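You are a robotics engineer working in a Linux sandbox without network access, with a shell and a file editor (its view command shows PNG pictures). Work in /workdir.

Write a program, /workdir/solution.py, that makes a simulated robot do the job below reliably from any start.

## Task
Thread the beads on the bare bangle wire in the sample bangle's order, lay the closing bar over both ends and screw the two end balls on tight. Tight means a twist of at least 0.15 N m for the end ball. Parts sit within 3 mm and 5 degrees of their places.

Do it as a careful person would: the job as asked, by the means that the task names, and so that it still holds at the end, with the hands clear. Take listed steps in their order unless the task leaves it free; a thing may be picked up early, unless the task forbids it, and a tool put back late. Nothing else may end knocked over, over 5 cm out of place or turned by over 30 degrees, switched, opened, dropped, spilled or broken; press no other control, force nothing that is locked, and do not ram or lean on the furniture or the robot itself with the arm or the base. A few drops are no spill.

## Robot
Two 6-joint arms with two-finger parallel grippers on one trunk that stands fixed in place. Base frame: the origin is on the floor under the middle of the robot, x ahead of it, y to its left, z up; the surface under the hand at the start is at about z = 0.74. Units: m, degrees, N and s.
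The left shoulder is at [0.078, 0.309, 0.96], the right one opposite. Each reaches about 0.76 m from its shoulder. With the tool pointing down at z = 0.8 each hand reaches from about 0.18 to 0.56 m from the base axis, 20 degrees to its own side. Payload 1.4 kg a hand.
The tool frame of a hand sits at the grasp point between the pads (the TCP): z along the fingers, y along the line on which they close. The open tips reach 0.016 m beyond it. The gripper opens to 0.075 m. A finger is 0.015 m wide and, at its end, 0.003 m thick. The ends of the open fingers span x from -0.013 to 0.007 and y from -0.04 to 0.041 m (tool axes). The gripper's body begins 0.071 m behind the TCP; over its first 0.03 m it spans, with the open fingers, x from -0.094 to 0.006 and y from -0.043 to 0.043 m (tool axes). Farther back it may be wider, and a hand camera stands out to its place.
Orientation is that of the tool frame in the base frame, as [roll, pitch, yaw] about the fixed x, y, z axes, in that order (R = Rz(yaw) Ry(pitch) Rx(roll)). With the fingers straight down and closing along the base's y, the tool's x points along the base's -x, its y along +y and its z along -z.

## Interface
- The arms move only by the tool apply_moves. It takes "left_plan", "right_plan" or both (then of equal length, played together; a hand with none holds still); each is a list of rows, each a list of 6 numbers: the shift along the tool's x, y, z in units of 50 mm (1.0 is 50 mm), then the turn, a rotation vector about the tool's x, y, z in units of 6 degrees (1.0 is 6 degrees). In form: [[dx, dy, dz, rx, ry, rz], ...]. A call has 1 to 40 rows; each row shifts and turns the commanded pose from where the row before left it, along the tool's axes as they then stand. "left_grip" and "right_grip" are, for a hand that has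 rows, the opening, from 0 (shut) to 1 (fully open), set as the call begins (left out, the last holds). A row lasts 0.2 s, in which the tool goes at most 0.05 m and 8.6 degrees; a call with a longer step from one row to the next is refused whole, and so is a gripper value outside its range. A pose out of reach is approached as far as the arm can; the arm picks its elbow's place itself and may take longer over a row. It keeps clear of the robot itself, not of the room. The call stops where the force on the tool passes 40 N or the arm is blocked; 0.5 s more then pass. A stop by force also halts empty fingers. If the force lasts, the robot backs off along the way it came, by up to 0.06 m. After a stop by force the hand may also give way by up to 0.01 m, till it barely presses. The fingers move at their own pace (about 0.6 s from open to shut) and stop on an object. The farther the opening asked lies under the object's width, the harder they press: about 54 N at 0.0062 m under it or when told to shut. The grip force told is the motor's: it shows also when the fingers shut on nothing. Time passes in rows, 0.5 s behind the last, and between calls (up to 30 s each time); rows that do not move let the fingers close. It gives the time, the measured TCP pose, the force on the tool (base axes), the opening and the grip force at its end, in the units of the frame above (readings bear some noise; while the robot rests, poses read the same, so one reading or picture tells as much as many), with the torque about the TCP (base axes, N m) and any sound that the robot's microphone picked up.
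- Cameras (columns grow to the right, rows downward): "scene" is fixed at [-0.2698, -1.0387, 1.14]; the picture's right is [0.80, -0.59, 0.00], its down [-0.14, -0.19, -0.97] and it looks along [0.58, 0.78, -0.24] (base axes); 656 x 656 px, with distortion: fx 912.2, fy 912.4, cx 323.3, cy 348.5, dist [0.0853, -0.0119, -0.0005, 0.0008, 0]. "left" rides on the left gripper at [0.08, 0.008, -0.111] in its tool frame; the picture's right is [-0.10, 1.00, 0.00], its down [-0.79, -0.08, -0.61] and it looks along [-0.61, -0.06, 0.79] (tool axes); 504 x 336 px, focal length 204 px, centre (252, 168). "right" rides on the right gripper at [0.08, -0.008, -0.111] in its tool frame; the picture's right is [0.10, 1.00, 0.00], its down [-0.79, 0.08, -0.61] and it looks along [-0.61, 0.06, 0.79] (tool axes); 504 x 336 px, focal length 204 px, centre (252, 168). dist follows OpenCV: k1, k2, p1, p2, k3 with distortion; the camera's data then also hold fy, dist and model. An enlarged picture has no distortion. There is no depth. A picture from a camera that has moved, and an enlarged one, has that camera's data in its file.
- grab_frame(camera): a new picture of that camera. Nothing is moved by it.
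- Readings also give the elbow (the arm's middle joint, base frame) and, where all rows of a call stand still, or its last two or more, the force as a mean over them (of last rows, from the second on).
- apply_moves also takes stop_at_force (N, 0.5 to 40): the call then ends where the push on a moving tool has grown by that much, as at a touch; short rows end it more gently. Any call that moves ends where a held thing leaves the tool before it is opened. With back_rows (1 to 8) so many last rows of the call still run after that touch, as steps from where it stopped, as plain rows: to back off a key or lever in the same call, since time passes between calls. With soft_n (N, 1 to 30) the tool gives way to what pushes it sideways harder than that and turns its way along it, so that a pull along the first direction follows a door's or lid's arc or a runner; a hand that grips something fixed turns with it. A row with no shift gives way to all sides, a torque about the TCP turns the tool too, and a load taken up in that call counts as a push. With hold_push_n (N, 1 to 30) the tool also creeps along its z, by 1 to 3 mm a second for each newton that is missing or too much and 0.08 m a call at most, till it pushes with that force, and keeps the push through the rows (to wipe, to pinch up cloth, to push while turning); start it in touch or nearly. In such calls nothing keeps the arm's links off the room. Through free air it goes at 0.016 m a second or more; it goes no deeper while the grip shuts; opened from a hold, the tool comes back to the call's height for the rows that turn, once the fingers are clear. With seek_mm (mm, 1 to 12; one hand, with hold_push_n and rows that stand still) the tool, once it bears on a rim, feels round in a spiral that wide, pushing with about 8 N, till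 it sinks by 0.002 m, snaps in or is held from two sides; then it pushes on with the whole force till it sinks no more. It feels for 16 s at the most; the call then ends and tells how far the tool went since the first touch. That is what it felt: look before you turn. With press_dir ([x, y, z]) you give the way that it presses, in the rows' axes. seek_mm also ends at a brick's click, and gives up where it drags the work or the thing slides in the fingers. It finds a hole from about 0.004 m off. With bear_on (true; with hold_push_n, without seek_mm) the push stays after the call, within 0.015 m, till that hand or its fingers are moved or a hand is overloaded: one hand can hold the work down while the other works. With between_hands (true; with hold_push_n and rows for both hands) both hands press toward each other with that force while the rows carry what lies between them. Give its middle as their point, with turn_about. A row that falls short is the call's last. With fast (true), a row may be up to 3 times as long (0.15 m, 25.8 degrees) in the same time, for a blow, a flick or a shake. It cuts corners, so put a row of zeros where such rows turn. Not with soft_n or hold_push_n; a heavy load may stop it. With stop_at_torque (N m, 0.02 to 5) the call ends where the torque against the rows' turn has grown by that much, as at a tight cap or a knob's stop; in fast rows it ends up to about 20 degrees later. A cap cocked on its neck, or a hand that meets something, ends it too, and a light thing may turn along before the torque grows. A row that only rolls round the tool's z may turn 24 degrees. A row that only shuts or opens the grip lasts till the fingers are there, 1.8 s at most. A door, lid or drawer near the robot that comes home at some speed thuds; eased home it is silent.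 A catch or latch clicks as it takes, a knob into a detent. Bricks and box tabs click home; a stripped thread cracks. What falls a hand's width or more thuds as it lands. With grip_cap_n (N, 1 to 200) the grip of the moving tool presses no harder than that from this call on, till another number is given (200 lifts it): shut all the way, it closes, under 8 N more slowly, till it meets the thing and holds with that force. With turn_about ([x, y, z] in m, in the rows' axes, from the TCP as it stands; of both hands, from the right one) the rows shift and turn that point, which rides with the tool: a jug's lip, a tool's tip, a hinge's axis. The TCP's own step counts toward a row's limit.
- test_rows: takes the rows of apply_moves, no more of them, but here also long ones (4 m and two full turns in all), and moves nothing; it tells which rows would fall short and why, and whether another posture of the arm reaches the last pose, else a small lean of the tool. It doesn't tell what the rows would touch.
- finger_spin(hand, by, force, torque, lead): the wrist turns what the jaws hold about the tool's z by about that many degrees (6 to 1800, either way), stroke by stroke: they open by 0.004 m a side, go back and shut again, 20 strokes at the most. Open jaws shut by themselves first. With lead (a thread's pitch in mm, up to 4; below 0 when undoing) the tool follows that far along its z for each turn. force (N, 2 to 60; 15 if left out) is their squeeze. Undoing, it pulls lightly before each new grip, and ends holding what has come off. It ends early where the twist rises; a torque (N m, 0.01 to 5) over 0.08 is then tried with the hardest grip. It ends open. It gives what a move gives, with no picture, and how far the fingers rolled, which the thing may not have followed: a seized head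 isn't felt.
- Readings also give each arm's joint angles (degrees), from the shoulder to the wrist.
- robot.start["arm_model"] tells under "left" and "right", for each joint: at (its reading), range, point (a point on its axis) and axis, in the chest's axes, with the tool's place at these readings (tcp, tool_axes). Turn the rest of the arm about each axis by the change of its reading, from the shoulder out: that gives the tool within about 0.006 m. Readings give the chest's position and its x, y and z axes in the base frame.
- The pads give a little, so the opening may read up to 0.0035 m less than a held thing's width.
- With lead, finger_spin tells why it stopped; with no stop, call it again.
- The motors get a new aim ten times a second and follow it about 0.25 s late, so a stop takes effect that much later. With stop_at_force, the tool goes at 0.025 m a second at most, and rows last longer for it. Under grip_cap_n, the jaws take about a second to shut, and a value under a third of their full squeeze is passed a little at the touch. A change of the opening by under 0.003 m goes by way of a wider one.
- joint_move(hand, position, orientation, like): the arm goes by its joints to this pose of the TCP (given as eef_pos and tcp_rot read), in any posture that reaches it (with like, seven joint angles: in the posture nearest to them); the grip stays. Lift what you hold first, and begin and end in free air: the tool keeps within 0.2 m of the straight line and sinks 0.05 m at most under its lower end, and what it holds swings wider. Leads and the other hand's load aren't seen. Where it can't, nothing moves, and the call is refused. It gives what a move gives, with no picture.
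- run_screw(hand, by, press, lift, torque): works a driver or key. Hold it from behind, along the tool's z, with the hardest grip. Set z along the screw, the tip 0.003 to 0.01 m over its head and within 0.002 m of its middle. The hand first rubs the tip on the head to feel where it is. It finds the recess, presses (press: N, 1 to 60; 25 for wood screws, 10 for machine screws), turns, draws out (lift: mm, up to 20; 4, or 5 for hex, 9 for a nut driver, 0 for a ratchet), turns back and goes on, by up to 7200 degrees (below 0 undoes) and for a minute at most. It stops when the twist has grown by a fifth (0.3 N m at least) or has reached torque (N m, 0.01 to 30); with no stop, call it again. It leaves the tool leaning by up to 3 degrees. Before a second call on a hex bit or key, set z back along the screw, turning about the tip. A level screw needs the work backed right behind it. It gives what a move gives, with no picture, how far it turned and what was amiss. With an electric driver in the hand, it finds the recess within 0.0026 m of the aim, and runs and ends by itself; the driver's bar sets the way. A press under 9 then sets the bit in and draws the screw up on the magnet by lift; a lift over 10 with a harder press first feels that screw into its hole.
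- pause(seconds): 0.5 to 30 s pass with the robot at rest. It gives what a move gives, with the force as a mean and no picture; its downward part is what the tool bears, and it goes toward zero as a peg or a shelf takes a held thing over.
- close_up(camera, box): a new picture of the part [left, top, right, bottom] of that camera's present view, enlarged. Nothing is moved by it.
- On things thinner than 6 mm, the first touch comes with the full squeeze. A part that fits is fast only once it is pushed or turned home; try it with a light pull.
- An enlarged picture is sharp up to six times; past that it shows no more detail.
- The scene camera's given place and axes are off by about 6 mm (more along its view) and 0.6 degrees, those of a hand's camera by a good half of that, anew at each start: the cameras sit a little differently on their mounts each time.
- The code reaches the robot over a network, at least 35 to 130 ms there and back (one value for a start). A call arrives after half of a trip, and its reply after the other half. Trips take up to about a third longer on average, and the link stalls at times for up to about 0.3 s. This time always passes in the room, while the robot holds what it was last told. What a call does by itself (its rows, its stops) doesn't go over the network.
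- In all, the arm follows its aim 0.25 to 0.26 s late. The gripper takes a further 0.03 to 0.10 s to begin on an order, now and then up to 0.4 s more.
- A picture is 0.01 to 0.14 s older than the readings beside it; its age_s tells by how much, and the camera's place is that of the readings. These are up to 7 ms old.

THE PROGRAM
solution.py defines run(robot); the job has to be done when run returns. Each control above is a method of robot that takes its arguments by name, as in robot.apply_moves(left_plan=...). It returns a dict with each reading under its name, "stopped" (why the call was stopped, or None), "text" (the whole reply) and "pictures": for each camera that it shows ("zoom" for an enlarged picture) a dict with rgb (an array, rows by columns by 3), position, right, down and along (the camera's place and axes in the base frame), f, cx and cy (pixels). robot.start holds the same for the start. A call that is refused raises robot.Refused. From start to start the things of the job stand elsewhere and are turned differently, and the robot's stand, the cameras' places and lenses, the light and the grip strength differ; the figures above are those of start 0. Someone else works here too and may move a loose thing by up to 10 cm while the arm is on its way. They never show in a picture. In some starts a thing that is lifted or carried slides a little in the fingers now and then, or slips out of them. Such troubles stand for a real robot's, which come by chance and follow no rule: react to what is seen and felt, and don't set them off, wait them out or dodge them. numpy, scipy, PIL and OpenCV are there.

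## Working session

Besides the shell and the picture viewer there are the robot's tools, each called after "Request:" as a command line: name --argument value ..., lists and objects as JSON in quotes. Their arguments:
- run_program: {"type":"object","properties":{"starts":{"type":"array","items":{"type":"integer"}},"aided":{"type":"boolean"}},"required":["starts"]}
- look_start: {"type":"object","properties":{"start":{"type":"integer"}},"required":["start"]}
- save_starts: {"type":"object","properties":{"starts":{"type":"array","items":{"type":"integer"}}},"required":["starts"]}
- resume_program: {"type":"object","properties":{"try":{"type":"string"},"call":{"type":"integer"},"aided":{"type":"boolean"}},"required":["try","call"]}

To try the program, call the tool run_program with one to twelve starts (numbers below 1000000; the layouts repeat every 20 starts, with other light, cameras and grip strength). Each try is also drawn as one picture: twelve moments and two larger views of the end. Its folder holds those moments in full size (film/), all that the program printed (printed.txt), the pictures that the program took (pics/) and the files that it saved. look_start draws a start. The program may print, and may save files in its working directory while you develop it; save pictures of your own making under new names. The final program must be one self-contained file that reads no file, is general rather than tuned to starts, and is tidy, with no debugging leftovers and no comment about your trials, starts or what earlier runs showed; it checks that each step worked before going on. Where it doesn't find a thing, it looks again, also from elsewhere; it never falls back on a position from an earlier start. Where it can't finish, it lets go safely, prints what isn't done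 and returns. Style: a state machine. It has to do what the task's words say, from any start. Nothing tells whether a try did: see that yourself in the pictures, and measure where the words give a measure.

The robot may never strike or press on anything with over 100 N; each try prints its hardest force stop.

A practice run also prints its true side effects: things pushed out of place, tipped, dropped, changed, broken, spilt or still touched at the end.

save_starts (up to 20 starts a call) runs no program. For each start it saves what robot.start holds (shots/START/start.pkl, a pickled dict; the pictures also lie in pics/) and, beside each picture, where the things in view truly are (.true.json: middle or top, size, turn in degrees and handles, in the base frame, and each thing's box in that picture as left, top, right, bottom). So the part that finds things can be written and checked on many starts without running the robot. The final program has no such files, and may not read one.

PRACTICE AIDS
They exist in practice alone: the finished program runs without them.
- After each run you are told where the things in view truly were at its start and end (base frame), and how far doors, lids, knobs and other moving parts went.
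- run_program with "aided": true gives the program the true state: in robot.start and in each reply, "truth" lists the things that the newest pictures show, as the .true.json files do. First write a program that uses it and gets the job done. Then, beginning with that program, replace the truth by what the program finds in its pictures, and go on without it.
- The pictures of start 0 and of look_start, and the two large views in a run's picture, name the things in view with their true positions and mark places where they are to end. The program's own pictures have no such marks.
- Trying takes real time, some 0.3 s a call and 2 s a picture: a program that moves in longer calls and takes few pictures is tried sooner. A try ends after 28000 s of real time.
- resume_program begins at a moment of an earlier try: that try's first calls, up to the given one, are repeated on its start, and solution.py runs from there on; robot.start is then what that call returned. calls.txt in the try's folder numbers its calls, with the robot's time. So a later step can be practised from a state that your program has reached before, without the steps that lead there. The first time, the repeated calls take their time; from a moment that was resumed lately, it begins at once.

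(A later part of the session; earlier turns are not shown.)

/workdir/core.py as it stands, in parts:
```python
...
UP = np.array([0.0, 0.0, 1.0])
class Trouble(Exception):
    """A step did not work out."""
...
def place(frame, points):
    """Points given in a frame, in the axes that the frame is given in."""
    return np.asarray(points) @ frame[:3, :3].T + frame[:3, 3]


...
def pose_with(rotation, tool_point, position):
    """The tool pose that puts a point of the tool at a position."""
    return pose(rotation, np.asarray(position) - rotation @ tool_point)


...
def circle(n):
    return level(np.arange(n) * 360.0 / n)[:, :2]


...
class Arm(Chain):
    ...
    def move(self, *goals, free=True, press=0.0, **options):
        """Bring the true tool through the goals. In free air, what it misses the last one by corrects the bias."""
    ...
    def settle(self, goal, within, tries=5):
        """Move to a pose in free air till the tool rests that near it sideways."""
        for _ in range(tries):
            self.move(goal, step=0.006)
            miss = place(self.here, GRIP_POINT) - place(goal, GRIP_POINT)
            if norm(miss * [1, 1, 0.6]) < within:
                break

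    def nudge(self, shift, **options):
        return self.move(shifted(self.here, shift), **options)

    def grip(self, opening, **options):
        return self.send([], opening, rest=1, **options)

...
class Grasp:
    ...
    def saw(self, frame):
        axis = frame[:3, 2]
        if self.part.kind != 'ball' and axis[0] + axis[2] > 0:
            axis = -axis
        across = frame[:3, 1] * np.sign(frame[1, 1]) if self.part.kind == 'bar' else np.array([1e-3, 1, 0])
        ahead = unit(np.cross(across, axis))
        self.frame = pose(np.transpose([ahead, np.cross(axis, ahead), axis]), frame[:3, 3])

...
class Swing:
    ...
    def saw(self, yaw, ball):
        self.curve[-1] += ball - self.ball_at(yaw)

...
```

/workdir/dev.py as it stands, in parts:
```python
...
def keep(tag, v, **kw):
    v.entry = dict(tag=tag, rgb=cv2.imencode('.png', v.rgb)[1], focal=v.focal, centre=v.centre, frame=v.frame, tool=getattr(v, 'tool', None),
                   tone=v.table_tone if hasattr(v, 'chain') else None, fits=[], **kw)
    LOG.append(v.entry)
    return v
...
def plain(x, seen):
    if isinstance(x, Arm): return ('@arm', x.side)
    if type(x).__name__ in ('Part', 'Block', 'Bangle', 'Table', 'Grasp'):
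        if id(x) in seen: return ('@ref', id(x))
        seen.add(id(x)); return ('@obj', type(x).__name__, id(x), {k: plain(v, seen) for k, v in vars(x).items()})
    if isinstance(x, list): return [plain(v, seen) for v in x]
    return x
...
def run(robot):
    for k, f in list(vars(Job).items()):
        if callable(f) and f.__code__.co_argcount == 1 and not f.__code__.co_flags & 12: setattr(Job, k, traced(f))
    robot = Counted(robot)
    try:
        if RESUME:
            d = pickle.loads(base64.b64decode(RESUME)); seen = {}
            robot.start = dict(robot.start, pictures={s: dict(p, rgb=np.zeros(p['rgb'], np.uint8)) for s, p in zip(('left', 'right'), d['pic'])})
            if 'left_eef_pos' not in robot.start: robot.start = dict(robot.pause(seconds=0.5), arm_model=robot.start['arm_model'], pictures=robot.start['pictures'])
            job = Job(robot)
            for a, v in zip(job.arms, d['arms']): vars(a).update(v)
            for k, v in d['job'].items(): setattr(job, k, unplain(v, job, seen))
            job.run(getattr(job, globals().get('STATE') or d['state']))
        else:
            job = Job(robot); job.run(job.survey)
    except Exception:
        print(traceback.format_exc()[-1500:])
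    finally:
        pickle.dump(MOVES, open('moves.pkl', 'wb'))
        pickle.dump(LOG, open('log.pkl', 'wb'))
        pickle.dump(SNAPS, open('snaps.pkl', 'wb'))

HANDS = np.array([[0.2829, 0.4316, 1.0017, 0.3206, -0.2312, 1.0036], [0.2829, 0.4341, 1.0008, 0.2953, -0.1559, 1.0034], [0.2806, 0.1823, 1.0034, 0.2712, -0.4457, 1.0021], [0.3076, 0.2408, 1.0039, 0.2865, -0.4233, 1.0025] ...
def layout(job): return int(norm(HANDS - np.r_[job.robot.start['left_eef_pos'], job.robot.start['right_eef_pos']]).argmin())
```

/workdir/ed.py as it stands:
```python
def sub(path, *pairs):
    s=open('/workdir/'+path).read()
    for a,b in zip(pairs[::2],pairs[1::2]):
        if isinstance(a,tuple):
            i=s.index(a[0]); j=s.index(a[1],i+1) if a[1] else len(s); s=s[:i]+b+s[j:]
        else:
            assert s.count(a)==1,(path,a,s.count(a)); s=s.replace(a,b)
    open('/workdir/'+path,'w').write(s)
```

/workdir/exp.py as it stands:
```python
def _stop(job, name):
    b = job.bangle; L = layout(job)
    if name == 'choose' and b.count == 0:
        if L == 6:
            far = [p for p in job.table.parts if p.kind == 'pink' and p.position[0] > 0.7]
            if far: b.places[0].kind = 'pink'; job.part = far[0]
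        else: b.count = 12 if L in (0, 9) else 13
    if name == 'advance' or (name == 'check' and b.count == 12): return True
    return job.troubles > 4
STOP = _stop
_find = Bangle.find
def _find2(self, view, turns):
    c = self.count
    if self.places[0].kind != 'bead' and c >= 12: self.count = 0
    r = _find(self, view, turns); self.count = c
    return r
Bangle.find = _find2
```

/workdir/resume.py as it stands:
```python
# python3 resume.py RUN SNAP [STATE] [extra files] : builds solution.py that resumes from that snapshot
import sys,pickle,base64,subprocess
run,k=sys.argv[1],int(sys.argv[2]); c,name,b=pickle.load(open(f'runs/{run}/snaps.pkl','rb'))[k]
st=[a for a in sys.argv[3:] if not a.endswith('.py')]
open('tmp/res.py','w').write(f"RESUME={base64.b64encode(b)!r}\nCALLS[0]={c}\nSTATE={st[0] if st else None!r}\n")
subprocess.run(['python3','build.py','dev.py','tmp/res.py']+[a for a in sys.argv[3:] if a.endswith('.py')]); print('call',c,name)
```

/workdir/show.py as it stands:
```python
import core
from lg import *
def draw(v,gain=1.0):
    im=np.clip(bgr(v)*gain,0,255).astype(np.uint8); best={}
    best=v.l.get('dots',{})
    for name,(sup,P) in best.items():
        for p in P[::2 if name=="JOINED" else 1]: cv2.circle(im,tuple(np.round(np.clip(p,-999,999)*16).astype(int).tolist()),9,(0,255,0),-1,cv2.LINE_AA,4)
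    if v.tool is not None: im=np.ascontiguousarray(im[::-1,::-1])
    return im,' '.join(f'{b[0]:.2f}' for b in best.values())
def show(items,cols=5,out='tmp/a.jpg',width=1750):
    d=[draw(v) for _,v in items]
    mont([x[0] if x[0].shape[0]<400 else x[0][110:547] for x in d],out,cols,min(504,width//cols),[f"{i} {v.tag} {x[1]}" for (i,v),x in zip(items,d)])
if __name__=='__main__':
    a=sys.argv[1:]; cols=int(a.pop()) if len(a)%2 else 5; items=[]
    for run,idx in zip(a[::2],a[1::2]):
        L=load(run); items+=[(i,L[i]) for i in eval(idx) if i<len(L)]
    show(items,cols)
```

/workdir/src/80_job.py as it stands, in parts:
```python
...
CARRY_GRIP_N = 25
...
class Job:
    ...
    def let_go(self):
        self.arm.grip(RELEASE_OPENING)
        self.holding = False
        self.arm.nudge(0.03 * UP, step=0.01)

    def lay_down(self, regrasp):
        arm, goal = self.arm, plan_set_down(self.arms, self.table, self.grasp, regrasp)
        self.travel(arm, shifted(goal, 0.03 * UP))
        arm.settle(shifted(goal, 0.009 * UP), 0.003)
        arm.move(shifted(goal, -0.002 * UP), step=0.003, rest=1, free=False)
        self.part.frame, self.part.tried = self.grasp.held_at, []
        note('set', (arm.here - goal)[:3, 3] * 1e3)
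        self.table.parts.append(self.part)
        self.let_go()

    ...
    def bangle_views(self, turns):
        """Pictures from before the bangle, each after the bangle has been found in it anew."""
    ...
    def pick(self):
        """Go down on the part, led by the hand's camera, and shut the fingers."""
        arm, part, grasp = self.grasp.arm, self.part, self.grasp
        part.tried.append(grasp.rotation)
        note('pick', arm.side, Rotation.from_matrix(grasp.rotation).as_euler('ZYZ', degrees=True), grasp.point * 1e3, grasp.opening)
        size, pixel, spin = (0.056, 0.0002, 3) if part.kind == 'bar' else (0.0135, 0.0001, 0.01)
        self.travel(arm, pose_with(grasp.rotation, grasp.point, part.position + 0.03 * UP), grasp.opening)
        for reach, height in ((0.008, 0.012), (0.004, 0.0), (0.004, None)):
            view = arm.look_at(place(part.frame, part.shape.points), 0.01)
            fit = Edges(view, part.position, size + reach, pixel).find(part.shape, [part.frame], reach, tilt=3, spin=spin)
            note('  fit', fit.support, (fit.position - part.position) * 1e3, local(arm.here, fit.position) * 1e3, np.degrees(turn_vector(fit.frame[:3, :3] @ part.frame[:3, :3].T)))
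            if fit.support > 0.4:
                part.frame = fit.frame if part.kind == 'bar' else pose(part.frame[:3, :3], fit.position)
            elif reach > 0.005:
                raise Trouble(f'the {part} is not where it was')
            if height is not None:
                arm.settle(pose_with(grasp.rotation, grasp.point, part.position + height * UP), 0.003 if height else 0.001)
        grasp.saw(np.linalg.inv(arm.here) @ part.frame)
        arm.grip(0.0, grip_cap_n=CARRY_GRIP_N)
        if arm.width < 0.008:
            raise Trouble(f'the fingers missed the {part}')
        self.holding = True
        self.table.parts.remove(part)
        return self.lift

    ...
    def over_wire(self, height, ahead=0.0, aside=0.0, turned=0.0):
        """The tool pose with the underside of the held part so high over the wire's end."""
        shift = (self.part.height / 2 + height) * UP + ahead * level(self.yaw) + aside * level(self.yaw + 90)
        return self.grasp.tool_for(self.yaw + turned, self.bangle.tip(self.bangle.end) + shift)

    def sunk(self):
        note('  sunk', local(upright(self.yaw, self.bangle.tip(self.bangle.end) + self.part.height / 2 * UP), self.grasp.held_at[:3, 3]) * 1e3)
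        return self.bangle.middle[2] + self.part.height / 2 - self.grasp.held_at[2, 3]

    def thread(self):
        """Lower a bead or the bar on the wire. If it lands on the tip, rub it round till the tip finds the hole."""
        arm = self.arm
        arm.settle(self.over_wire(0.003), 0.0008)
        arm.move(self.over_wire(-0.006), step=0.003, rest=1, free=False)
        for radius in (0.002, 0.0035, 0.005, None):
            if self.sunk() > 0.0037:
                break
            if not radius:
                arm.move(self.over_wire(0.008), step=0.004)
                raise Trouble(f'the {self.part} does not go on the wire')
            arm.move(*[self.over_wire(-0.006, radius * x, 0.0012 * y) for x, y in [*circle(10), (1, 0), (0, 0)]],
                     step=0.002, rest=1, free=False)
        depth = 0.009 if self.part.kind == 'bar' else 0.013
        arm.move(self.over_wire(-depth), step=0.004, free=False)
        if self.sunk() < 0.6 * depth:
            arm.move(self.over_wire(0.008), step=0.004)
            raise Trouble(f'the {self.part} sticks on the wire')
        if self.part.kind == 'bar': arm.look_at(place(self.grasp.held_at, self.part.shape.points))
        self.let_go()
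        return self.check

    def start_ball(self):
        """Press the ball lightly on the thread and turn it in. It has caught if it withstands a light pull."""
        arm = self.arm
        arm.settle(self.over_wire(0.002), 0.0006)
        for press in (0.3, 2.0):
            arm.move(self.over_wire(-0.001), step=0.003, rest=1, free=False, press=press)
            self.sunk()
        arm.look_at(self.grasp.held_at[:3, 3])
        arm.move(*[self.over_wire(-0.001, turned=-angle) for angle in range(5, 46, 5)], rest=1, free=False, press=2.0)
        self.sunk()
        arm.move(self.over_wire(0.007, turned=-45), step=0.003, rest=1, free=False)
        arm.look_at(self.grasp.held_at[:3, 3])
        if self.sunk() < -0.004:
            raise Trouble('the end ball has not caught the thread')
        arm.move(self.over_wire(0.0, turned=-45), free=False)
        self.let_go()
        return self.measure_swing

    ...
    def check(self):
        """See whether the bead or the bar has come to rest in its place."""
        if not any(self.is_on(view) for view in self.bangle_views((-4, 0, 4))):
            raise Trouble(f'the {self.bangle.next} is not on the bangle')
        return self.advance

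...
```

Request:
run_program --starts '[0,1,6,7,9]'

```text
start 0: the program ran to its end; ended at 154 s after 101 calls; force stops 0; side effects: none; picture: runs/022_start0/film.png
truly, at the start (base frame, m): teal bead middle [0.436, -0.423, 0.746], turned 170.0 degrees; white bead middle [0.319, -0.256, 0.746], turned -151.0 degrees; pink bead middle [0.463, 0.197, 0.753], turned -137.0 degrees; yellow bead middle [0.604, -0.072, 0.746], turned -130.0 degrees; white bead middle [0.708, -0.31, 0.746], turned 76.0 degrees; purple bead middle [0.375, 0.134, 0.746], turned 119.0 degrees; teal bead middle [0.554, -0.345, 0.753], turned 118.0 degrees; white bead middle [0.403, -0.029, 0.746], turned 104.0 degrees; pink bead middle [0.337, 0.032, 0.746], turned -112.0 degrees; yellow bead middle [0.42, 0.022, 0.746], turned 65.0 degrees; white bead middle [0.619, -0.274, 0.746], turned -125.0 degrees; purple bead middle [0.485, 0.316, 0.746], turned 163.0 degrees; closing bar middle [0.607, 0.388, 0.758], turned -56.0 degrees; end ball middle [0.397, -0.084, 0.747], turned -155.0 degrees; end ball middle [0.35, -0.089, 0.747], turned -29.0 degrees; orange bead middle [0.454, -0.277, 0.753], turned -90.0 degrees
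truly, at the end (base frame, m): teal bead middle [0.436, -0.423, 0.746], turned 170.0 degrees; white bead middle [0.319, -0.256, 0.746], turned -151.0 degrees; pink bead middle [0.463, 0.197, 0.753], turned -137.0 degrees; yellow bead middle [0.604, -0.072, 0.746], turned -130.0 degrees; white bead middle [0.708, -0.31, 0.746], turned 76.0 degrees; purple bead middle [0.375, 0.134, 0.746], turned 119.0 degrees; teal bead middle [0.554, -0.345, 0.753], turned 118.0 degrees; white bead middle [0.403, -0.029, 0.746], turned 104.0 degrees; pink bead middle [0.337, 0.032, 0.746], turned -112.0 degrees; yellow bead middle [0.42, 0.022, 0.746], turned 65.0 degrees; white bead middle [0.619, -0.274, 0.746], turned -125.0 degrees; purple bead middle [0.485, 0.316, 0.746], turned 163.0 degrees; closing bar middle [0.497, -0.05, 0.814], turned -90.0 degrees; end ball middle [0.397, -0.084, 0.747], turned -155.0 degrees; end ball middle [0.35, -0.089, 0.747], turned -29.0 degrees; bare bangle wire middle [0.498, -0.05, 0.821], turned -90.0 degrees

start 1: the program ran to its end; ended at 213 s after 139 calls; force stops 0; side effects: none; picture: runs/022_start1/film.png
truly, at the start (base frame, m): teal bead middle [0.531, -0.195, 0.753], turned 175.0 degrees; white bead middle [0.351, -0.433, 0.746], turned 75.0 degrees; pink bead middle [0.382, 0.038, 0.746], turned 178.0 degrees; yellow bead middle [0.391, -0.218, 0.746], turned 144.0 degrees; white bead middle [0.577, -0.106, 0.746], turned 179.0 degrees; purple bead middle [0.65, -0.038, 0.746], turned -70.0 degrees; teal bead middle [0.462, -0.466, 0.746], turned 108.0 degrees; white bead middle [0.746, 0.225, 0.746], turned -71.0 degrees; pink bead middle [0.692, 0.32, 0.746], turned 156.0 degrees; yellow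 bead middle [0.579, 0.14, 0.753], turned 77.0 degrees; white bead middle [0.696, -0.121, 0.746], turned 42.0 degrees; purple bead middle [0.443, 0.304, 0.746], turned 25.0 degrees; closing bar middle [0.505, 0.366, 0.758], turned -109.0 degrees; end ball middle [0.395, 0.164, 0.747], turned 144.0 degrees; end ball middle [0.346, -0.208, 0.747], turned 151.0 degrees; red bead middle [0.451, -0.171, 0.753], turned -90.0 degrees
truly, at the end (base frame, m): teal bead middle [0.531, -0.195, 0.753], turned 175.0 degrees; white bead middle [0.351, -0.433, 0.746], turned 75.0 degrees; pink bead middle [0.382, 0.038, 0.746], turned 178.0 degrees; yellow bead middle [0.391, -0.218, 0.746], turned 144.0 degrees; white bead middle [0.577, -0.106, 0.746], turned 179.0 degrees; purple bead middle [0.65, -0.038, 0.746], turned -70.0 degrees; white bead middle [0.746, 0.225, 0.746], turned -71.0 degrees; pink bead middle [0.692, 0.32, 0.746], turned 156.0 degrees; yellow bead middle [0.579, 0.14, 0.753], turned 77.0 degrees; white bead middle [0.696, -0.121, 0.746], turned 42.0 degrees; purple bead middle [0.443, 0.304, 0.746], turned 25.0 degrees; closing bar middle [0.505, 0.366, 0.758], turned -109.0 degrees; end ball middle [0.494, -0.011, 0.874], turned -56.0 degrees; end ball middle [0.346, -0.208, 0.747], turned 151.0 degrees; bare bangle wire middle [0.496, -0.047, 0.821], turned -87.0 degrees; bangle vice middle [0.496, -0.047, 0.76], turned -87.0 degrees
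Traceback (most recent call last):
  File "solution.py", line 1969, in run
    job = Job(robot); job.run(job.survey)
                      ~~~~~~~^^^^^^^^^^^^
  File "solution.py", line 1441, in run
    state = state()
  File "solution.py", line 1949, in g
    snap(self, f.__name__)
    ~~~~^^^^^^^^^^^^^^^^^^
  File "solution.py", line 1942, in snap
    SNAPS.append((CALLS[0], name, pickle.dumps(dict(state=name, pic=pic, job={k: plain(v, seen) for k, v in vars(job).items() if k not in ('robot', 'arms') and not callable(v)}, arms=[{k: getattr(a, k) for k in ARM_KEYS} for a in job.arms]))))
                                  ~~~~~~~~~~~~^^^^^^^^^^^^^^^^^^^^^^^^^^^^^^^^^^^^^^^^^^^^^^^^^^^^^^^^^^^^^^^^^^^^^^^^^^^^^^^^^^^^^^^^^^^^^^^^^^^^^^^^^^^^^^^^^^^^^^^^^^^^^^^^^^^^^^^^^^^^^^^^^^^^^^^^^^^^^^^^^^^^^^^^^^^^^^^^^^^^^^^^^^^^^^^^^^^
_pickle.PicklingError: Can't pickle <class '<run_path>.Swing'>: import of module '<run_path>' failed

start 6: the program ran to its end; ended at 169 s after 112 calls; force stops 0; side effects: none; picture: runs/022_start6/film.png
truly, at the start (base frame, m): teal bead middle [0.59, -0.29, 0.753], turned -131.0 degrees; white bead middle [0.373, -0.279, 0.746], turned -29.0 degrees; pink bead middle [0.803, 0.261, 0.746], turned 65.0 degrees; yellow bead middle [0.585, -0.199, 0.753], turned 49.0 degrees; white bead middle [0.59, -0.127, 0.748], turned 178.0 degrees; purple bead middle [0.477, 0.047, 0.753], turned 121.0 degrees; teal bead middle [0.414, -0.057, 0.746], turned -17.0 degrees; white bead middle [0.46, 0.299, 0.746], turned 106.0 degrees; pink bead middle [0.507, 0.116, 0.753], turned 76.0 degrees; yellow bead middle [0.345, -0.068, 0.746], turned 163.0 degrees; white bead middle [0.372, -0.325, 0.746], turned -175.0 degrees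; purple bead middle [0.668, 0.042, 0.746], turned -87.0 degrees; closing bar middle [0.464, 0.391, 0.758], turned -102.0 degrees; end ball middle [0.378, 0.1, 0.747], turned -122.0 degrees; end ball middle [0.385, -0.147, 0.747], turned 4.0 degrees; red bead middle [0.488, -0.175, 0.753], turned -89.0 degrees
truly, at the end (base frame, m): teal bead middle [0.59, -0.29, 0.753], turned -131.0 degrees; white bead middle [0.373, -0.279, 0.746], turned -29.0 degrees; pink bead middle [0.548, -0.03, 0.789], turned 114.0 degrees; yellow bead middle [0.585, -0.199, 0.753], turned 49.0 degrees; white bead middle [0.59, -0.127, 0.748], turned 178.0 degrees; purple bead middle [0.477, 0.047, 0.753], turned 121.0 degrees; teal bead middle [0.414, -0.057, 0.746], turned -17.0 degrees; white bead middle [0.46, 0.299, 0.746], turned 106.0 degrees; pink bead middle [0.507, 0.116, 0.753], turned 76.0 degrees; yellow bead middle [0.345, -0.068, 0.746], turned 163.0 degrees; white bead middle [0.372, -0.325, 0.746], turned -175.0 degrees; purple bead middle [0.668, 0.042, 0.746], turned -87.0 degrees; closing bar middle [0.464, 0.391, 0.758], turned -102.0 degrees; end ball middle [0.378, 0.1, 0.747], turned -122.0 degrees; end ball middle [0.385, -0.147, 0.747], turned 4.0 degrees; bare bangle wire middle [0.548, -0.05, 0.821], turned -90.0 degrees

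start 7: the program ran to its end; ended at 168 s after 118 calls; force stops 0; side effects: none; picture: runs/022_start7/film.png
truly, at the start (base frame, m): teal bead middle [0.308, -0.237, 0.746], turned -103.0 degrees; white bead middle [0.576, -0.255, 0.753], turned -122.0 degrees; pink bead middle [0.415, -0.024, 0.746], turned 133.0 degrees; yellow bead middle [0.69, -0.328, 0.746], turned 57.0 degrees; white bead middle [0.682, 0.015, 0.746], turned 50.0 degrees; purple bead middle [0.352, 0.317, 0.746], turned 39.0 degrees; teal bead middle [0.368, -0.297, 0.746], turned -44.0 degrees; white bead middle [0.714, 0.062, 0.746], turned 110.0 degrees; pink bead middle [0.346, 0.002, 0.746], turned 38.0 degrees; yellow bead middle [0.408, 0.223, 0.746], turned 150.0 degrees; white bead middle [0.496, -0.344, 0.753], turned -109.0 degrees; purple bead middle [0.581, 0.09, 0.753], turned 112.0 degrees; closing bar middle [0.417, 0.389, 0.758], turned -104.0 degrees; end ball middle [0.506, 0.019, 0.748], turned 8.0 degrees; end ball middle [0.592, -0.11, 0.747], turned 78.0 degrees; red bead middle [0.451, -0.171, 0.753], turned -90.0 degrees
truly, at the end (base frame, m): teal bead middle [0.308, -0.237, 0.746], turned -103.0 degrees; white bead middle [0.576, -0.255, 0.753], turned -122.0 degrees; pink bead middle [0.415, -0.024, 0.746], turned 133.0 degrees; yellow bead middle [0.69, -0.328, 0.746], turned 57.0 degrees; white bead middle [0.682, 0.015, 0.746], turned 50.0 degrees; purple bead middle [0.352, 0.317, 0.746], turned 39.0 degrees; teal bead middle [0.368, -0.297, 0.746], turned -44.0 degrees; white bead middle [0.714, 0.062, 0.746], turned 110.0 degrees; pink bead middle [0.346, 0.002, 0.746], turned 38.0 degrees; yellow bead middle [0.408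, 0.223, 0.746], turned 150.0 degrees; white bead middle [0.496, -0.344, 0.753], turned -109.0 degrees; purple bead middle [0.581, 0.09, 0.753], turned 112.0 degrees; closing bar middle [0.417, 0.389, 0.758], turned -104.0 degrees; end ball middle [0.496, -0.013, 0.874], turned 99.0 degrees; end ball middle [0.592, -0.11, 0.747], turned 78.0 degrees; bare bangle wire middle [0.497, -0.049, 0.821], turned -89.0 degrees
Traceback (most recent call last):
  File "solution.py", line 1969, in run
    job = Job(robot); job.run(job.survey)
                      ~~~~~~~^^^^^^^^^^^^
  File "solution.py", line 1441, in run
    state = state()
  File "solution.py", line 1949, in g
    snap(self, f.__name__)
    ~~~~^^^^^^^^^^^^^^^^^^
  File "solution.py", line 1942, in snap
    SNAPS.append((CALLS[0], name, pickle.dumps(dict(state=name, pic=pic, job={k: plain(v, seen) for k, v in vars(job).items() if k not in ('robot', 'arms') and not callable(v)}, arms=[{k: getattr(a, k) for k in ARM_KEYS} for a in job.arms]))))
                                  ~~~~~~~~~~~~^^^^^^^^^^^^^^^^^^^^^^^^^^^^^^^^^^^^^^^^^^^^^^^^^^^^^^^^^^^^^^^^^^^^^^^^^^^^^^^^^^^^^^^^^^^^^^^^^^^^^^^^^^^^^^^^^^^^^^^^^^^^^^^^^^^^^^^^^^^^^^^^^^^^^^^^^^^^^^^^^^^^^^^^^^^^^^^^^^^^^^^^^^^^^^^^^^^
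_pickle.PicklingError: Can't pickle <class '<run_path>.Swing'>: import of module '<run_path>' failed

start 9: the program ran to its end; ended at 165 s after 104 calls; force stops 0; side effects: none; picture: runs/022_start9/film.png
truly, at the start (base frame, m): teal bead middle [0.326, -0.239, 0.746], turned 7.0 degrees; white bead middle [0.649, -0.292, 0.746], turned 58.0 degrees; pink bead middle [0.4, 0.0, 0.746], turned 4.0 degrees; yellow bead middle [0.55, -0.228, 0.753], turned -11.0 degrees; white bead middle [0.631, -0.342, 0.746], turned 27.0 degrees; purple bead middle [0.676, 0.252, 0.746], turned -29.0 degrees; teal bead middle [0.302, -0.093, 0.746], turned -16.0 degrees; white bead middle [0.284, 0.085, 0.746], turned -153.0 degrees; pink bead middle [0.604, -0.059, 0.746], turned -48.0 degrees; yellow bead middle [0.601, -0.103, 0.746], turned 35.0 degrees; white bead middle [0.555, -0.183, 0.753], turned 27.0 degrees; purple bead middle [0.556, 0.287, 0.746], turned -157.0 degrees; closing bar middle [0.521, 0.356, 0.758], turned -68.0 degrees; end ball middle [0.322, 0.062, 0.747], turned -11.0 degrees; end ball middle [0.455, -0.397, 0.747], turned 117.0 degrees; bead dish middle [0.478, 0.516, 0.76], turned -90.0 degrees
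truly, at the end (base frame, m): teal bead middle [0.326, -0.239, 0.746], turned 7.0 degrees; white bead middle [0.649, -0.292, 0.746], turned 58.0 degrees; pink bead middle [0.4, 0.0, 0.746], turned 4.0 degrees; yellow bead middle [0.55, -0.228, 0.753], turned -11.0 degrees; white bead middle [0.631, -0.342, 0.746], turned 27.0 degrees; purple bead middle [0.676, 0.252, 0.746], turned -29.0 degrees; teal bead middle [0.302, -0.093, 0.746], turned -16.0 degrees; white bead middle [0.284, 0.085, 0.746], turned -153.0 degrees; pink bead middle [0.604, -0.059, 0.746], turned -48.0 degrees; yellow bead middle [0.601, -0.103, 0.746], turned 35.0 degrees; white bead middle [0.555, -0.183, 0.753], turned 27.0 degrees; purple bead middle [0.556, 0.287, 0.746], turned -157.0 degrees; closing bar middle [0.498, -0.049, 0.814], turned -90.0 degrees; end ball middle [0.322, 0.062, 0.747], turned -11.0 degrees; end ball middle [0.455, -0.397, 0.747], turned 117.0 degrees; bare bangle wire middle [0.498, -0.05, 0.821], turned -90.0 degrees
thread: the closing bar does not go on the wire
```

```bash
cd /workdir; sed -n 25,37p tmp/top.txt | cut -c1-100; for s in 0 9 6; do echo == $s; tail -n +6 runs/022_start$s/trace.txt | cut -c1-180 | head -48; done
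```

```text
  PID USER      PR  NI    VIRT    RES    SHR S  %CPU  %MEM     TIME+ COMMAND
 5158 agent     20   0  446404 126276  55756 S   9.9   3.1   0:01.16 python3.13
 5154 agent     20   0   19356  15700   8764 S   4.9   0.4   0:00.33 python3.13
    1 root      10 -10   72840  19204   9888 S   0.0   0.5   0:43.95 process_a+
    2 root      20   0       0      0      0 S   0.0   0.0   0:00.00 kthreadd
    3 root      20   0       0      0      0 S   0.0   0.0   0:00.00 pool_work+
  PID USER      PR  NI    VIRT    RES    SHR S  %CPU  %MEM     TIME+ COMMAND
 5158 agent     20   0  653448 231212  59640 R  50.8   5.7   0:11.66 python3.13
 5161 agent     20   0  649808 227552  59632 R  50.8   5.6   0:12.71 python3.13
 5169 agent     20   0  557048 134792  59700 R  46.2   3.3   0:09.97 python3.13
 5177 agent     20   0  556044 133240  59184 R  46.2   3.3   0:07.56 python3.13
    1 root      10 -10   72840  19248   9888 S   0.0   0.5   0:44.06 process_a+
  PID USER      PR  NI    VIRT    RES    SHR S  %CPU  %MEM     TIME+ COMMAND
== 0
[29] >> choose call 51 snap 3 t=73 real=70 0
[29] >> inspect_bar call 51 snap 4 t=73 real=70 12
[30] bar 0.796 [ 603.09  389.24  754.86] -56.064
[30] >> plan call 54 snap 5 t=84 real=75 12
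[30] >> pick call 54 snap 6 t=84 real=75 12
[30] pick left [-56.06 145.00   0.00] [  2.33   0.00  11.33] 0.032
[31]   fit 0.794 [-2.36  2.37  0.82] [19.66 -0.41 30.31] [ 0.36  0.57  0.61]
[32]   fit 0.796 [ 0.03  0.31 -0.60] [10.64 -1.22 23.81] [-0.14  0.12  0.05]
[33]   fit 0.723 [ 0.22 -2.43 -0.14] [ 1.38 -1.03 12.05] [ 0.10 -0.31 -0.12]
[33] >> lift call 61 snap 7 t=93 real=81 12
[34] held 0.649 [-0.82  0.08 10.10] [ 0.76 -0.05 -0.32] 0.015
[34] >> set_down call 64 snap 8 t=95 real=84 12
[34] set [ 2.58 -3.20  5.69]
[34] >> choose call 70 snap 9 t=110 real=95 12
[34] >> inspect_bar call 70 snap 10 t=110 real=95 12
[35] bar 0.979 [285.48 -19.51 743.36] -54.562
[35] >> plan call 73 snap 11 t=120 real=101 12
[35] >> pick call 73 snap 12 t=120 real=101 12
[35] pick left [-54.56 140.00  -0.00] [  4.87   0.00  13.87] 0.032
[36]   fit 0.885 [-2.81 -1.68  0.38] [24.70 -5.08 37.17] [-1.15  1.56  0.22]
[37]   fit 0.826 [-0.58 -0.15 -0.22] [ 10.07   0.42  23.06] [ 0.66 -1.09  0.07]
[38]   fit 0.829 [ 1.08 -0.45  0.12] [  3.49   0.50  15.19] [-0.03 -0.12  0.08]
[38] >> lift call 85 snap 13 t=138 real=112 12
[39] held 0.75 [10.20 -0.44 14.88] [-0.01  1.34 -0.69] 0.015
[39] >> line_up call 88 snap 14 t=140 real=115 12
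[40] end 0.784 [ 1.87  0.64 -0.70]
[40] end 0.758 [ 2.93  0.16  0.03]
[40] fars [-2.05 -2.32] [-1.10  0.02 -0.44]
[40] held 0.636 [10.65 -0.31 14.42] [-0.18  0.31  0.19] 0.015
[41] end 0.823 [ 0.26  0.26 -0.39]
[41] end 0.828 [ 1.64  0.10  0.07]
[41] fars [-0.69 -0.79] [-1.40  0.02 -0.37]
[41] held 0.721 [10.77 -0.24 13.96] [ 0.19 -0.10  0.11] 0.015
[41] >> thread call 95 snap 15 t=147 real=122 12
[41]   sunk [ 0.84  0.11 -5.78]
[41]   sunk [  0.92  -0.25 -10.08]
[42] >> check call 101 snap 16 t=154 real=126 12
== 9
[29] >> choose call 51 snap 3 t=73 real=89 0
[29] >> inspect_bar call 51 snap 4 t=73 real=89 12
[30] bar 0.755 [ 518.43  358.16  758.18] -67.909
[30] >> plan call 54 snap 5 t=82 real=94 12
[30] >> pick call 54 snap 6 t=82 real=94 12
[30] pick left [-67.91 140.00   0.00] [  2.39   0.00  11.39] 0.032
[31]   fit 0.853 [-2.59  2.17 -1.02] [23.98 -3.07 32.26] [ 0.30  0.03  0.18]
[32]   fit 0.706 [-0.02 -0.66  1.25] [  8.42   1.33  18.49] [-0.59 -0.46  0.07]
[33]   fit 0.86 [-0.31 -0.44 -0.45] [  2.72   0.22  11.95] [ 0.68  0.46 -0.09]
[33] >> lift call 64 snap 7 t=94 real=102 12
[34] held 0.728 [ 1.65 -0.15 14.18] [ 0.09 -0.22 -0.29] 0.015
[34] >> line_up call 67 snap 8 t=96 real=104 12
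[35] end 0.824 [ 3.28  1.99 -2.45]
[35] end 0.731 [ 3.09  0.95 -1.87]
[35] fars [-2.72 -3.51] [ 0.14  0.00 -0.31]
[35] held 0.794 [ 1.84 -0.09 13.91] [-0.37  0.09 -0.00] 0.015
[36] end 0.892 [-0.30 -0.35  0.61]
[36] end 0.946 [-0.50 -0.36  1.09]
[36] fars [-1.56 -1.45] [ 0.12  0.00 -0.19]
[36] held 0.746 [ 1.89 -0.10 13.82] [ 0.14  0.00 -0.02] 0.015
[36] >> thread call 72 snap 9 t=103 real=111 12
[36]   sunk [ 1.82  0.94 -2.57]
[36]   sunk [ 0.85  1.36 -2.43]
[36]   sunk [ 2.08  1.75 -1.76]
[36]   sunk [ 1.76  2.75 -2.20]
[36] ## thread: the closing bar does not go on the wire
[36] >> recover call 82 snap 10 t=129 real=134 12
[36] >> lift call 83 snap 11 t=130 real=135 12
[37] held 0.75 [ 1.98 -0.08 13.71] [-0.11  0.07  0.15] 0.015
[37] >> line_up call 86 snap 12 t=133 real=138 12
[38] end 0.758 [-1.32 -0.37  0.23]
[38] end 0.866 [-1.69 -0.11 -0.04]
[38] fars [ 0.81  1.01] [ 0.39  0.00  0.18]
[38] held 0.754 [ 1.80 -0.11 13.94] [ 0.00 -0.09 -0.06] 0.015
[39] end 0.887 [-0.03 -0.21  0.36]
[39] end 0.892 [-0.36 -0.16  0.46]
[39] fars [-0.52 -0.43] [ 0.30  0.00  0.01]
[39] held 0.732 [ 1.82 -0.13 13.91] [ 0.13 -0.02 -0.02] 0.015
[39] >> thread call 91 snap 13 t=137 real=142 12
[39]   sunk [-0.29  2.10 -2.52]
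[39]   sunk [ 0.13  1.84 -2.34]
[39]   sunk [ 1.16  3.11 -2.67]
[39]   sunk [ 1.50  1.12 -5.01]
[39]   sunk [ 1.69  1.29 -6.78]
[40] >> check call 104 snap 14 t=165 real=164 12
== 6
[29] >> choose call 51 snap 3 t=67 real=83 0
[29] >> inspect call 51 snap 4 t=67 real=83 0
[30] inspect pink bead 0.8 [ 799.72  259.98  743.47] [ 0.00 -0.00  1.00]
[30] >> plan call 54 snap 5 t=78 real=89 0
[30] >> drag call 54 snap 6 t=78 real=89 0
[30] drag left [-13.10 104.00  90.00]
[31]   fit 0.702 [-3.17  1.67 -0.59]
[32]   on [ 0.44  0.78 -0.57]
[33]   off [-0.51  0.97  0.74]
[33] >> choose call 67 snap 7 t=98 real=103 0
[33] >> inspect call 67 snap 8 t=98 real=103 0
[34] inspect pink bead 0.824 [ 767.48  267.24  743.09] [-0.00  0.00  1.00]
[34] >> plan call 69 snap 9 t=103 real=107 0
[34] >> drag call 69 snap 10 t=103 real=107 0
[34] drag left [ -2.65 120.00  90.00]
[35]   fit 0.738 [-2.43  0.52  0.03]
[36]   on [ 0.38  0.88  0.80]
[37]   off [ 2.34  0.34  2.25]
[37] >> choose call 83 snap 11 t=122 real=120 0
[37] >> inspect call 83 snap 12 t=122 real=120 0
[38] inspect pink bead 0.824 [ 731.46  270.29  742.85] [ 0.00 -0.00  1.00]
[38] >> plan call 85 snap 13 t=127 real=123 0
[38] >> pick call 85 snap 14 t=127 real=123 0
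[38] pick left [ -9.01 130.00  -0.00] [  3.10   0.00  12.10] 0.032
[39]   fit 0.933 [-2.42 -1.56 -0.31] [27.93 -2.90 31.78] [ 0.09  0.23  0.00]
[40]   fit 0.776 [-0.78 -1.75 -1.74] [13.36 -2.35 20.87] [-0.12  0.01  0.00]
[41]   fit 0.683 [-0.17  0.43  0.75] [  3.21   0.20  10.62] [-0.07  0.04 -0.00]
[41] >> lift call 92 snap 15 t=136 real=130 0
[42] held 0.662 [  3.27   0.05  10.65] [-0.15  0.12 -0.00] 0.015
[42] >> line_up call 95 snap 16 t=139 real=133 0
[43] end 0.93 [-1.04  2.55 -1.10]
[43] end 0.919 [ 0.45  3.36 -1.11]
[43] fars [ 2.36  0.86] [-0.13 -0.00 -0.41]
[43] held 0.606 [  3.32   0.04  10.68] [ 0.12  0.10  0.00] 0.015
[44] end 0.86 [ 0.48 -1.25  0.62]
[44] end 0.72 [-0.08 -1.82  1.34]
[44] fars [-1.54 -0.81] [-0.13  0.00 -0.54]
[44] held 0.669 [  3.32   0.08  10.68] [-0.14  0.07 -0.00] 0.015
[44] >> thread call 100 snap 17 t=146 real=141 0
[44]   sunk [ 0.50  0.16 -5.08]
[44]   sunk [ -0.60   0.15 -13.80]
[44] >> check call 109 snap 18 t=156 real=149 0
[45] wire 0.784 [542.42 -50.57 867.29] 0.058
[45] check pink bead 0.744 [-0.42  0.35 -0.24] pink
[45] >> advance call 112 snap 19 t=169 real=155 0
```

```bash
cd /workdir && for s in 1 7; do echo == $s; tail -n +8 runs/022_start$s/trace.txt | grep -v "end 0\|fars\|>> choose\|>> plan\|>> inspect" | cut -c1-180 | head -48; done; python3 show.py 022_start0 "[33,38,39,41,42]" 022_start9 "[33,36,40]" 022_start7 "[30,34,37,39]" 4
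```

```text
== 1
[31] inspect end ball 0.761 [ 392.92  166.11  747.18] [-0.00  0.00 -1.00]
[31] >> pick call 56 snap 6 t=86 real=95 13
[31] pick left [-20.47 130.00   0.00] [  1.89   0.00  11.20] 0.032
[32]   fit 0.864 [-4.21 -0.08 -0.24] [26.62 -1.67 26.26] [-0.31  0.32 -0.00]
[33]   fit 0.868 [-0.11 -0.26  0.30] [ 9.96 -0.52 19.19] [-0.35  0.20 -0.00]
[34]   fit 0.739 [-2.47  1.68  0.42] [ 3.89  0.82  8.02] [ 0.83  2.84  0.01]
[34] >> lift call 63 snap 7 t=94 real=101 13
[35] held 0.542 [ 4.10  0.28  8.14] [ 0.00  0.00  0.00] 0.015
[35] >> set_down call 66 snap 8 t=97 real=104 13
[35] set [ 0.40 -1.15  6.85]
[37] inspect end ball 0.805 [345.96  -4.57 746.91] [ 0.51  0.86  0.00]
[37] >> pick call 76 snap 12 t=121 real=121 13
[37] pick left [-115.00  140.00    0.00] [  1.05   0.00  11.20] 0.032
[38]   fit 0.852 [-1.56  2.53  2.52] [19.14 -2.43 30.89] [ 0.02 -0.01 -0.66]
[39]   fit 0.864 [ 1.34  1.87 -0.50] [  9.31   0.64  19.77] [-0.66  0.39 -0.17]
[40]   fit 0.841 [ 0.08 -0.21  0.21] [  1.23   0.24  11.16] [-1.64  0.99 -0.41]
[40] >> lift call 84 snap 13 t=137 real=130 13
[41] held 0.83 [-0.27  0.16 10.15] [-0.00 -0.00 -0.00] 0.015
[41] >> set_down call 87 snap 14 t=140 real=134 13
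[41] set [-0.96  0.25  7.23]
[43] inspect end ball 0.955 [339.24  -1.55 748.75] [ 0.00  0.00  1.00]
[43] >> pick call 96 snap 18 t=156 real=146 13
[43] pick left [-45.32 140.00   0.00] [  1.83   0.00  11.20] 0.032
[44]   fit 0.92 [-3.74  0.88 -0.07] [26.10 -2.64 30.49] [ 0.03  0.34  0.00]
[45]   fit 0.88 [-1.19 -0.16  0.86] [ 8.33 -1.04 18.31] [-0.97 -0.06  0.01]
[46]   fit 0.94 [ 0.35  0.69  0.37] [  3.68   0.79  10.76] [-1.13 -0.04  0.00]
[46] >> lift call 107 snap 19 t=168 real=154 13
[47] held 0.81 [  4.46   0.01  11.22] [-0.00 -0.00  0.00] 0.015
[47] >> line_up call 110 snap 20 t=171 real=156 13
[48] end 1.0 [-0.24 -1.22 -1.16]
[48] held 0.83 [ 4.49 -0.01 11.25] [-0.00  0.00  0.00] 0.015
[49] end 1.0 [ 0.14 -0.57 -0.04]
[49] held 0.73 [  4.49   0.00  11.26] [-0.00  0.00  0.00] 0.015
[49] >> start_ball call 116 snap 21 t=179 real=163 13
[49]   sunk [-0.66 -0.19 -0.87]
[49]   sunk [ 0.12  0.52 -1.16]
[50]   sunk [ 1.65  2.10 -1.20]
[51]   sunk [-1.87  4.42 -0.74]
[51] >> measure_swing call 130 snap 22 t=194 real=176 13
[51] strokes right 97.706 -30.294
[52]   ball 0.95 [490.39  -7.84 872.29] [-3.52  2.71 -0.61] [ 11.40   0.05  16.10]
[53]   ball 0.93 [490.51 -12.12 872.28] [ 0.12 -4.28 -0.02] [ 6.22 -4.00 11.99]
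[54]   ball 0.84 [492.79 -13.20 871.45] [ 2.28 -1.08 -0.83] [ 8.04 -1.57 14.85]
[54] >> run_down call 139 snap 23 t=213 real=187 13
[54] ## Traceback (most recent call last):
  File "solution.py", line 1969, in run
    job = Job(robot); job.run(job.survey)
                      ~~~~~~~^^^^^^^^^^^^
== 7
[31] inspect end ball 0.676 [ 506.90   22.26  744.95] [ 0.15 -0.99  0.00]
[31] >> pick call 56 snap 6 t=85 real=95 13
[31] pick left [-81.57 135.00   0.00] [  1.19   0.00  11.20] 0.032
[32]   fit 0.793 [-3.26  4.55 -0.06] [25.22 -1.84 28.59] [-0.88 -0.14 -0.89]
[33]   fit 0.753 [-0.16  0.22 -0.14] [11.06 -0.59 19.66] [-1.14 -0.17 -0.78]
[34]   fit 0.621 [-0.81 -0.66 -0.14] [ 0.43 -0.75 11.26] [-1.45 -0.22 -1.37]
[34] >> lift call 64 snap 7 t=96 real=102 13
[35] held 0.695 [  0.09   0.09  11.09] [ 0.00 -0.00  0.00] 0.015
[35] >> set_down call 68 snap 8 t=101 real=107 13
[35] set [ 1.61 -2.48  0.01]
[37] inspect end ball 0.92 [306.50  -5.35 748.04] [ 0.66 -0.76  0.00]
[37] >> pick call 79 snap 12 t=124 real=123 13
[37] pick right [ 133.69  145.00  180.00] [  0.22   0.00  11.20] 0.032
[38]   fit 0.94 [-1.81 -3.54  1.76] [-15.88  -1.55  30.97] [-0.62 -0.55 -3.29]
[39]   fit 0.96 [ 0.23 -0.02 -0.18] [-6.85 -0.00 20.52] [-0.11 -0.10 -3.32]
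[40]   fit 0.9 [-0.27 -0.12  0.76] [  0.87   0.12  10.39] [-0.14 -0.04 -3.00]
[40] >> lift call 89 snap 13 t=136 real=132 13
[41] held 0.67 [ 0.62 -0.12 10.25] [ 0.00  0.00 -0.00] 0.015
[41] >> line_up call 92 snap 14 t=138 real=136 13
[42] held 0.74 [ 0.64 -0.01 10.27] [ 0.00  0.00 -0.00] 0.015
[43] held 0.7 [ 0.62 -0.05 10.26] [ 0.00  0.00 -0.00] 0.015
[43] >> start_ball call 96 snap 15 t=145 real=143 13
[43]   sunk [-0.43 -0.06 -0.82]
[43]   sunk [-0.13 -1.76 -1.33]
[44]   sunk [ 1.53  1.62 -1.43]
[45]   sunk [ 0.35  2.12 -0.07]
[45] >> measure_swing call 110 snap 16 t=160 real=157 13
[45] strokes right 105.551 -30.449
[46]   ball 0.93 [495.05 -10.76 873.58] [ 2.44  2.31  0.41] [  6.58   2.21  19.19]
[47]   ball 0.93 [494.11 -14.12 873.55] [-0.94 -3.35 -0.02] [ 8.51 -1.73 13.35]
[48]   ball 0.94 [498.46 -14.31 873.23] [ 4.35 -0.19 -0.32] [ 4.56 -5.73 11.28]
[48] >> run_down call 118 snap 17 t=168 real=163 13
[48] ## Traceback (most recent call last):
  File "solution.py", line 1969, in run
    job = Job(robot); job.run(job.survey)
                      ~~~~~~~^^^^^^^^^^^^
  File "solution.py", line 1441, in run
    state = state()
  File "solution.py", line 1949, in g
    snap(self, f.__name__)
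    ~~~~^^^^^^^^^^^^^^^^^^
  File "solution.py", line 1942, in snap
    SNAPS.append((CALLS[0], name, pickle.dumps(dict(state=name, pic=pic, job={k: plain(v, seen) for k, v in vars(job).items() if k not in ('robot', 'arms') and not callable(v)}, ar
                                  ~~~~~~~~~~~~^^^^^^^^^^^^^^^^^^^^^^^^^^^^^^^^^^^^^^^^^^^^^^^^^^^^^^^^^^^^^^^^^^^^^^^^^^^^^^^^^^^^^^^^^^^^^^^^^^^^^^^^^^^^^^^^^^^^^^^^^^^^^^^^^^^^^^
_pickle.PicklingError: Can't pickle <class '<run_path>.Swing'>: import of module '<run_path>' failed
```

View /workdir/tmp/a.jpg

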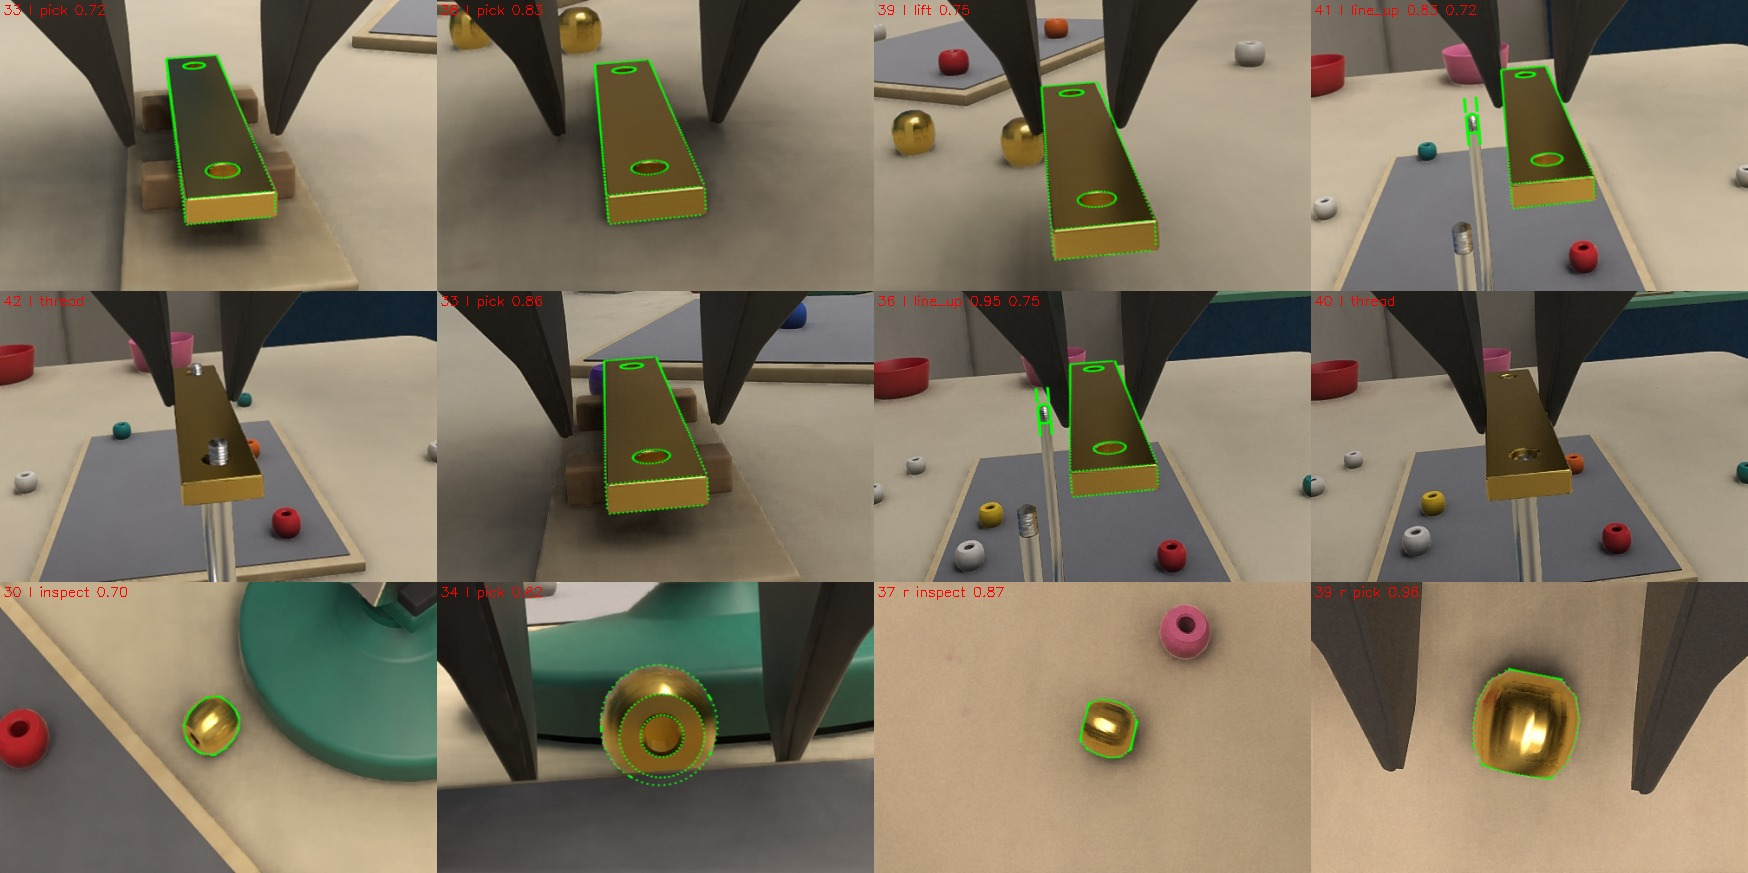

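```bash
cd /workdir && python3 - <<'EOF'
from ed import sub
sub('dev.py',"'Table', 'Grasp')","'Table', 'Grasp', 'Swing')","cv2.imencode('.png', v.rgb)[1]","cv2.imencode('.jpg', v.rgb, [cv2.IMWRITE_JPEG_QUALITY, 98, cv2.IMWRITE_JPEG_SAMPLING_FACTOR, cv2.IMWRITE_JPEG_SAMPLING_FACTOR_444])[1]","traceback.format_exc()[-1500:]","'\\n'.join(l[:160] for l in traceback.format_exc().split('\\n') if '^^' not in l)[-900:]")
sub('src/80_job.py',
("    def thread(self):","    def start_ball"),'''    def thread(self):
        """Lower a bead or the bar on the wire. If it lands on the tip, rub it round till the tip finds the hole."""
        arm = self.arm
        for radius in (0, 0.0015, 0.0022, 0.003):
            arm.settle(self.over_wire(0.002), 0.0008)
            rub = [self.over_wire(-0.002, radius * x, 0.7 * radius * y) for x, y in circle(8) if radius]
            arm.move(*rub, self.over_wire(-0.0085), step=0.003, rest=1, free=False)
            if 0.002 < self.sunk() < 0.0075:
                arm.move(self.over_wire(-0.012), step=0.003, rest=1, free=False)
            if self.sunk() > 0.006:
                self.let_go()
                return self.check
        raise Trouble(f'the {self.part} does not go on the wire')

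''',
("        for press in (0.3, 2.0):","        self.let_go()"),'''        arm.move(self.over_wire(-0.001), step=0.002, rest=1, free=False, press=1.0)
        self.sunk()
        arm.move(*[self.over_wire(-0.001, turned=-angle) for angle in range(5, 46, 5)], rest=1, free=False, press=2.0)
        self.sunk()
        arm.move(self.over_wire(0.0055, turned=-45), step=0.003, rest=1, free=False)
        if self.sunk() < -0.003:
            raise Trouble('the end ball has not caught the thread')
''',
"self.bangle_views((-4, 0, 4))","self.bangle_views(range(-12, 13, 4))",
'''        self.arm.nudge(0.03 * UP, step=0.01)
        return self.advance''','''        self.arm.nudge(0.03 * UP, step=0.01)
        return self.check''',
"See whether the bead or the bar has come to rest in its place.","See whether the part has come to rest in its place.",
'''        grasp.saw(np.linalg.inv(arm.here) @ part.frame)
        arm.grip(0.0, grip_cap_n=CARRY_GRIP_N)
''','''        if part.depth < 0.005:
            arm.move(pose_with(grasp.rotation, grasp.point, part.position - 0.001 * UP), free=False, press=1.5)
        arm.grip(0.0, grip_cap_n=CARRY_GRIP_N)
        grasp.saw(np.linalg.inv(arm.here) @ part.frame)
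''')
EOF
sed -n 107,111p runs/022_start7/calls.txt; python3 resume.py 022_start7 16 exp.py; sed -i "s/^def layout(job): return/def layout(job): return -1 if RESUME else/" dev.py; python3 resume.py 022_start7 16 exp.py
```

```text
107 157.1 s close_up
108 158.1 s apply_moves
109 159.0 s apply_moves
110 160.4 s apply_moves
111 162.3 s apply_moves
call 110 measure_swing
call 110 measure_swing
```

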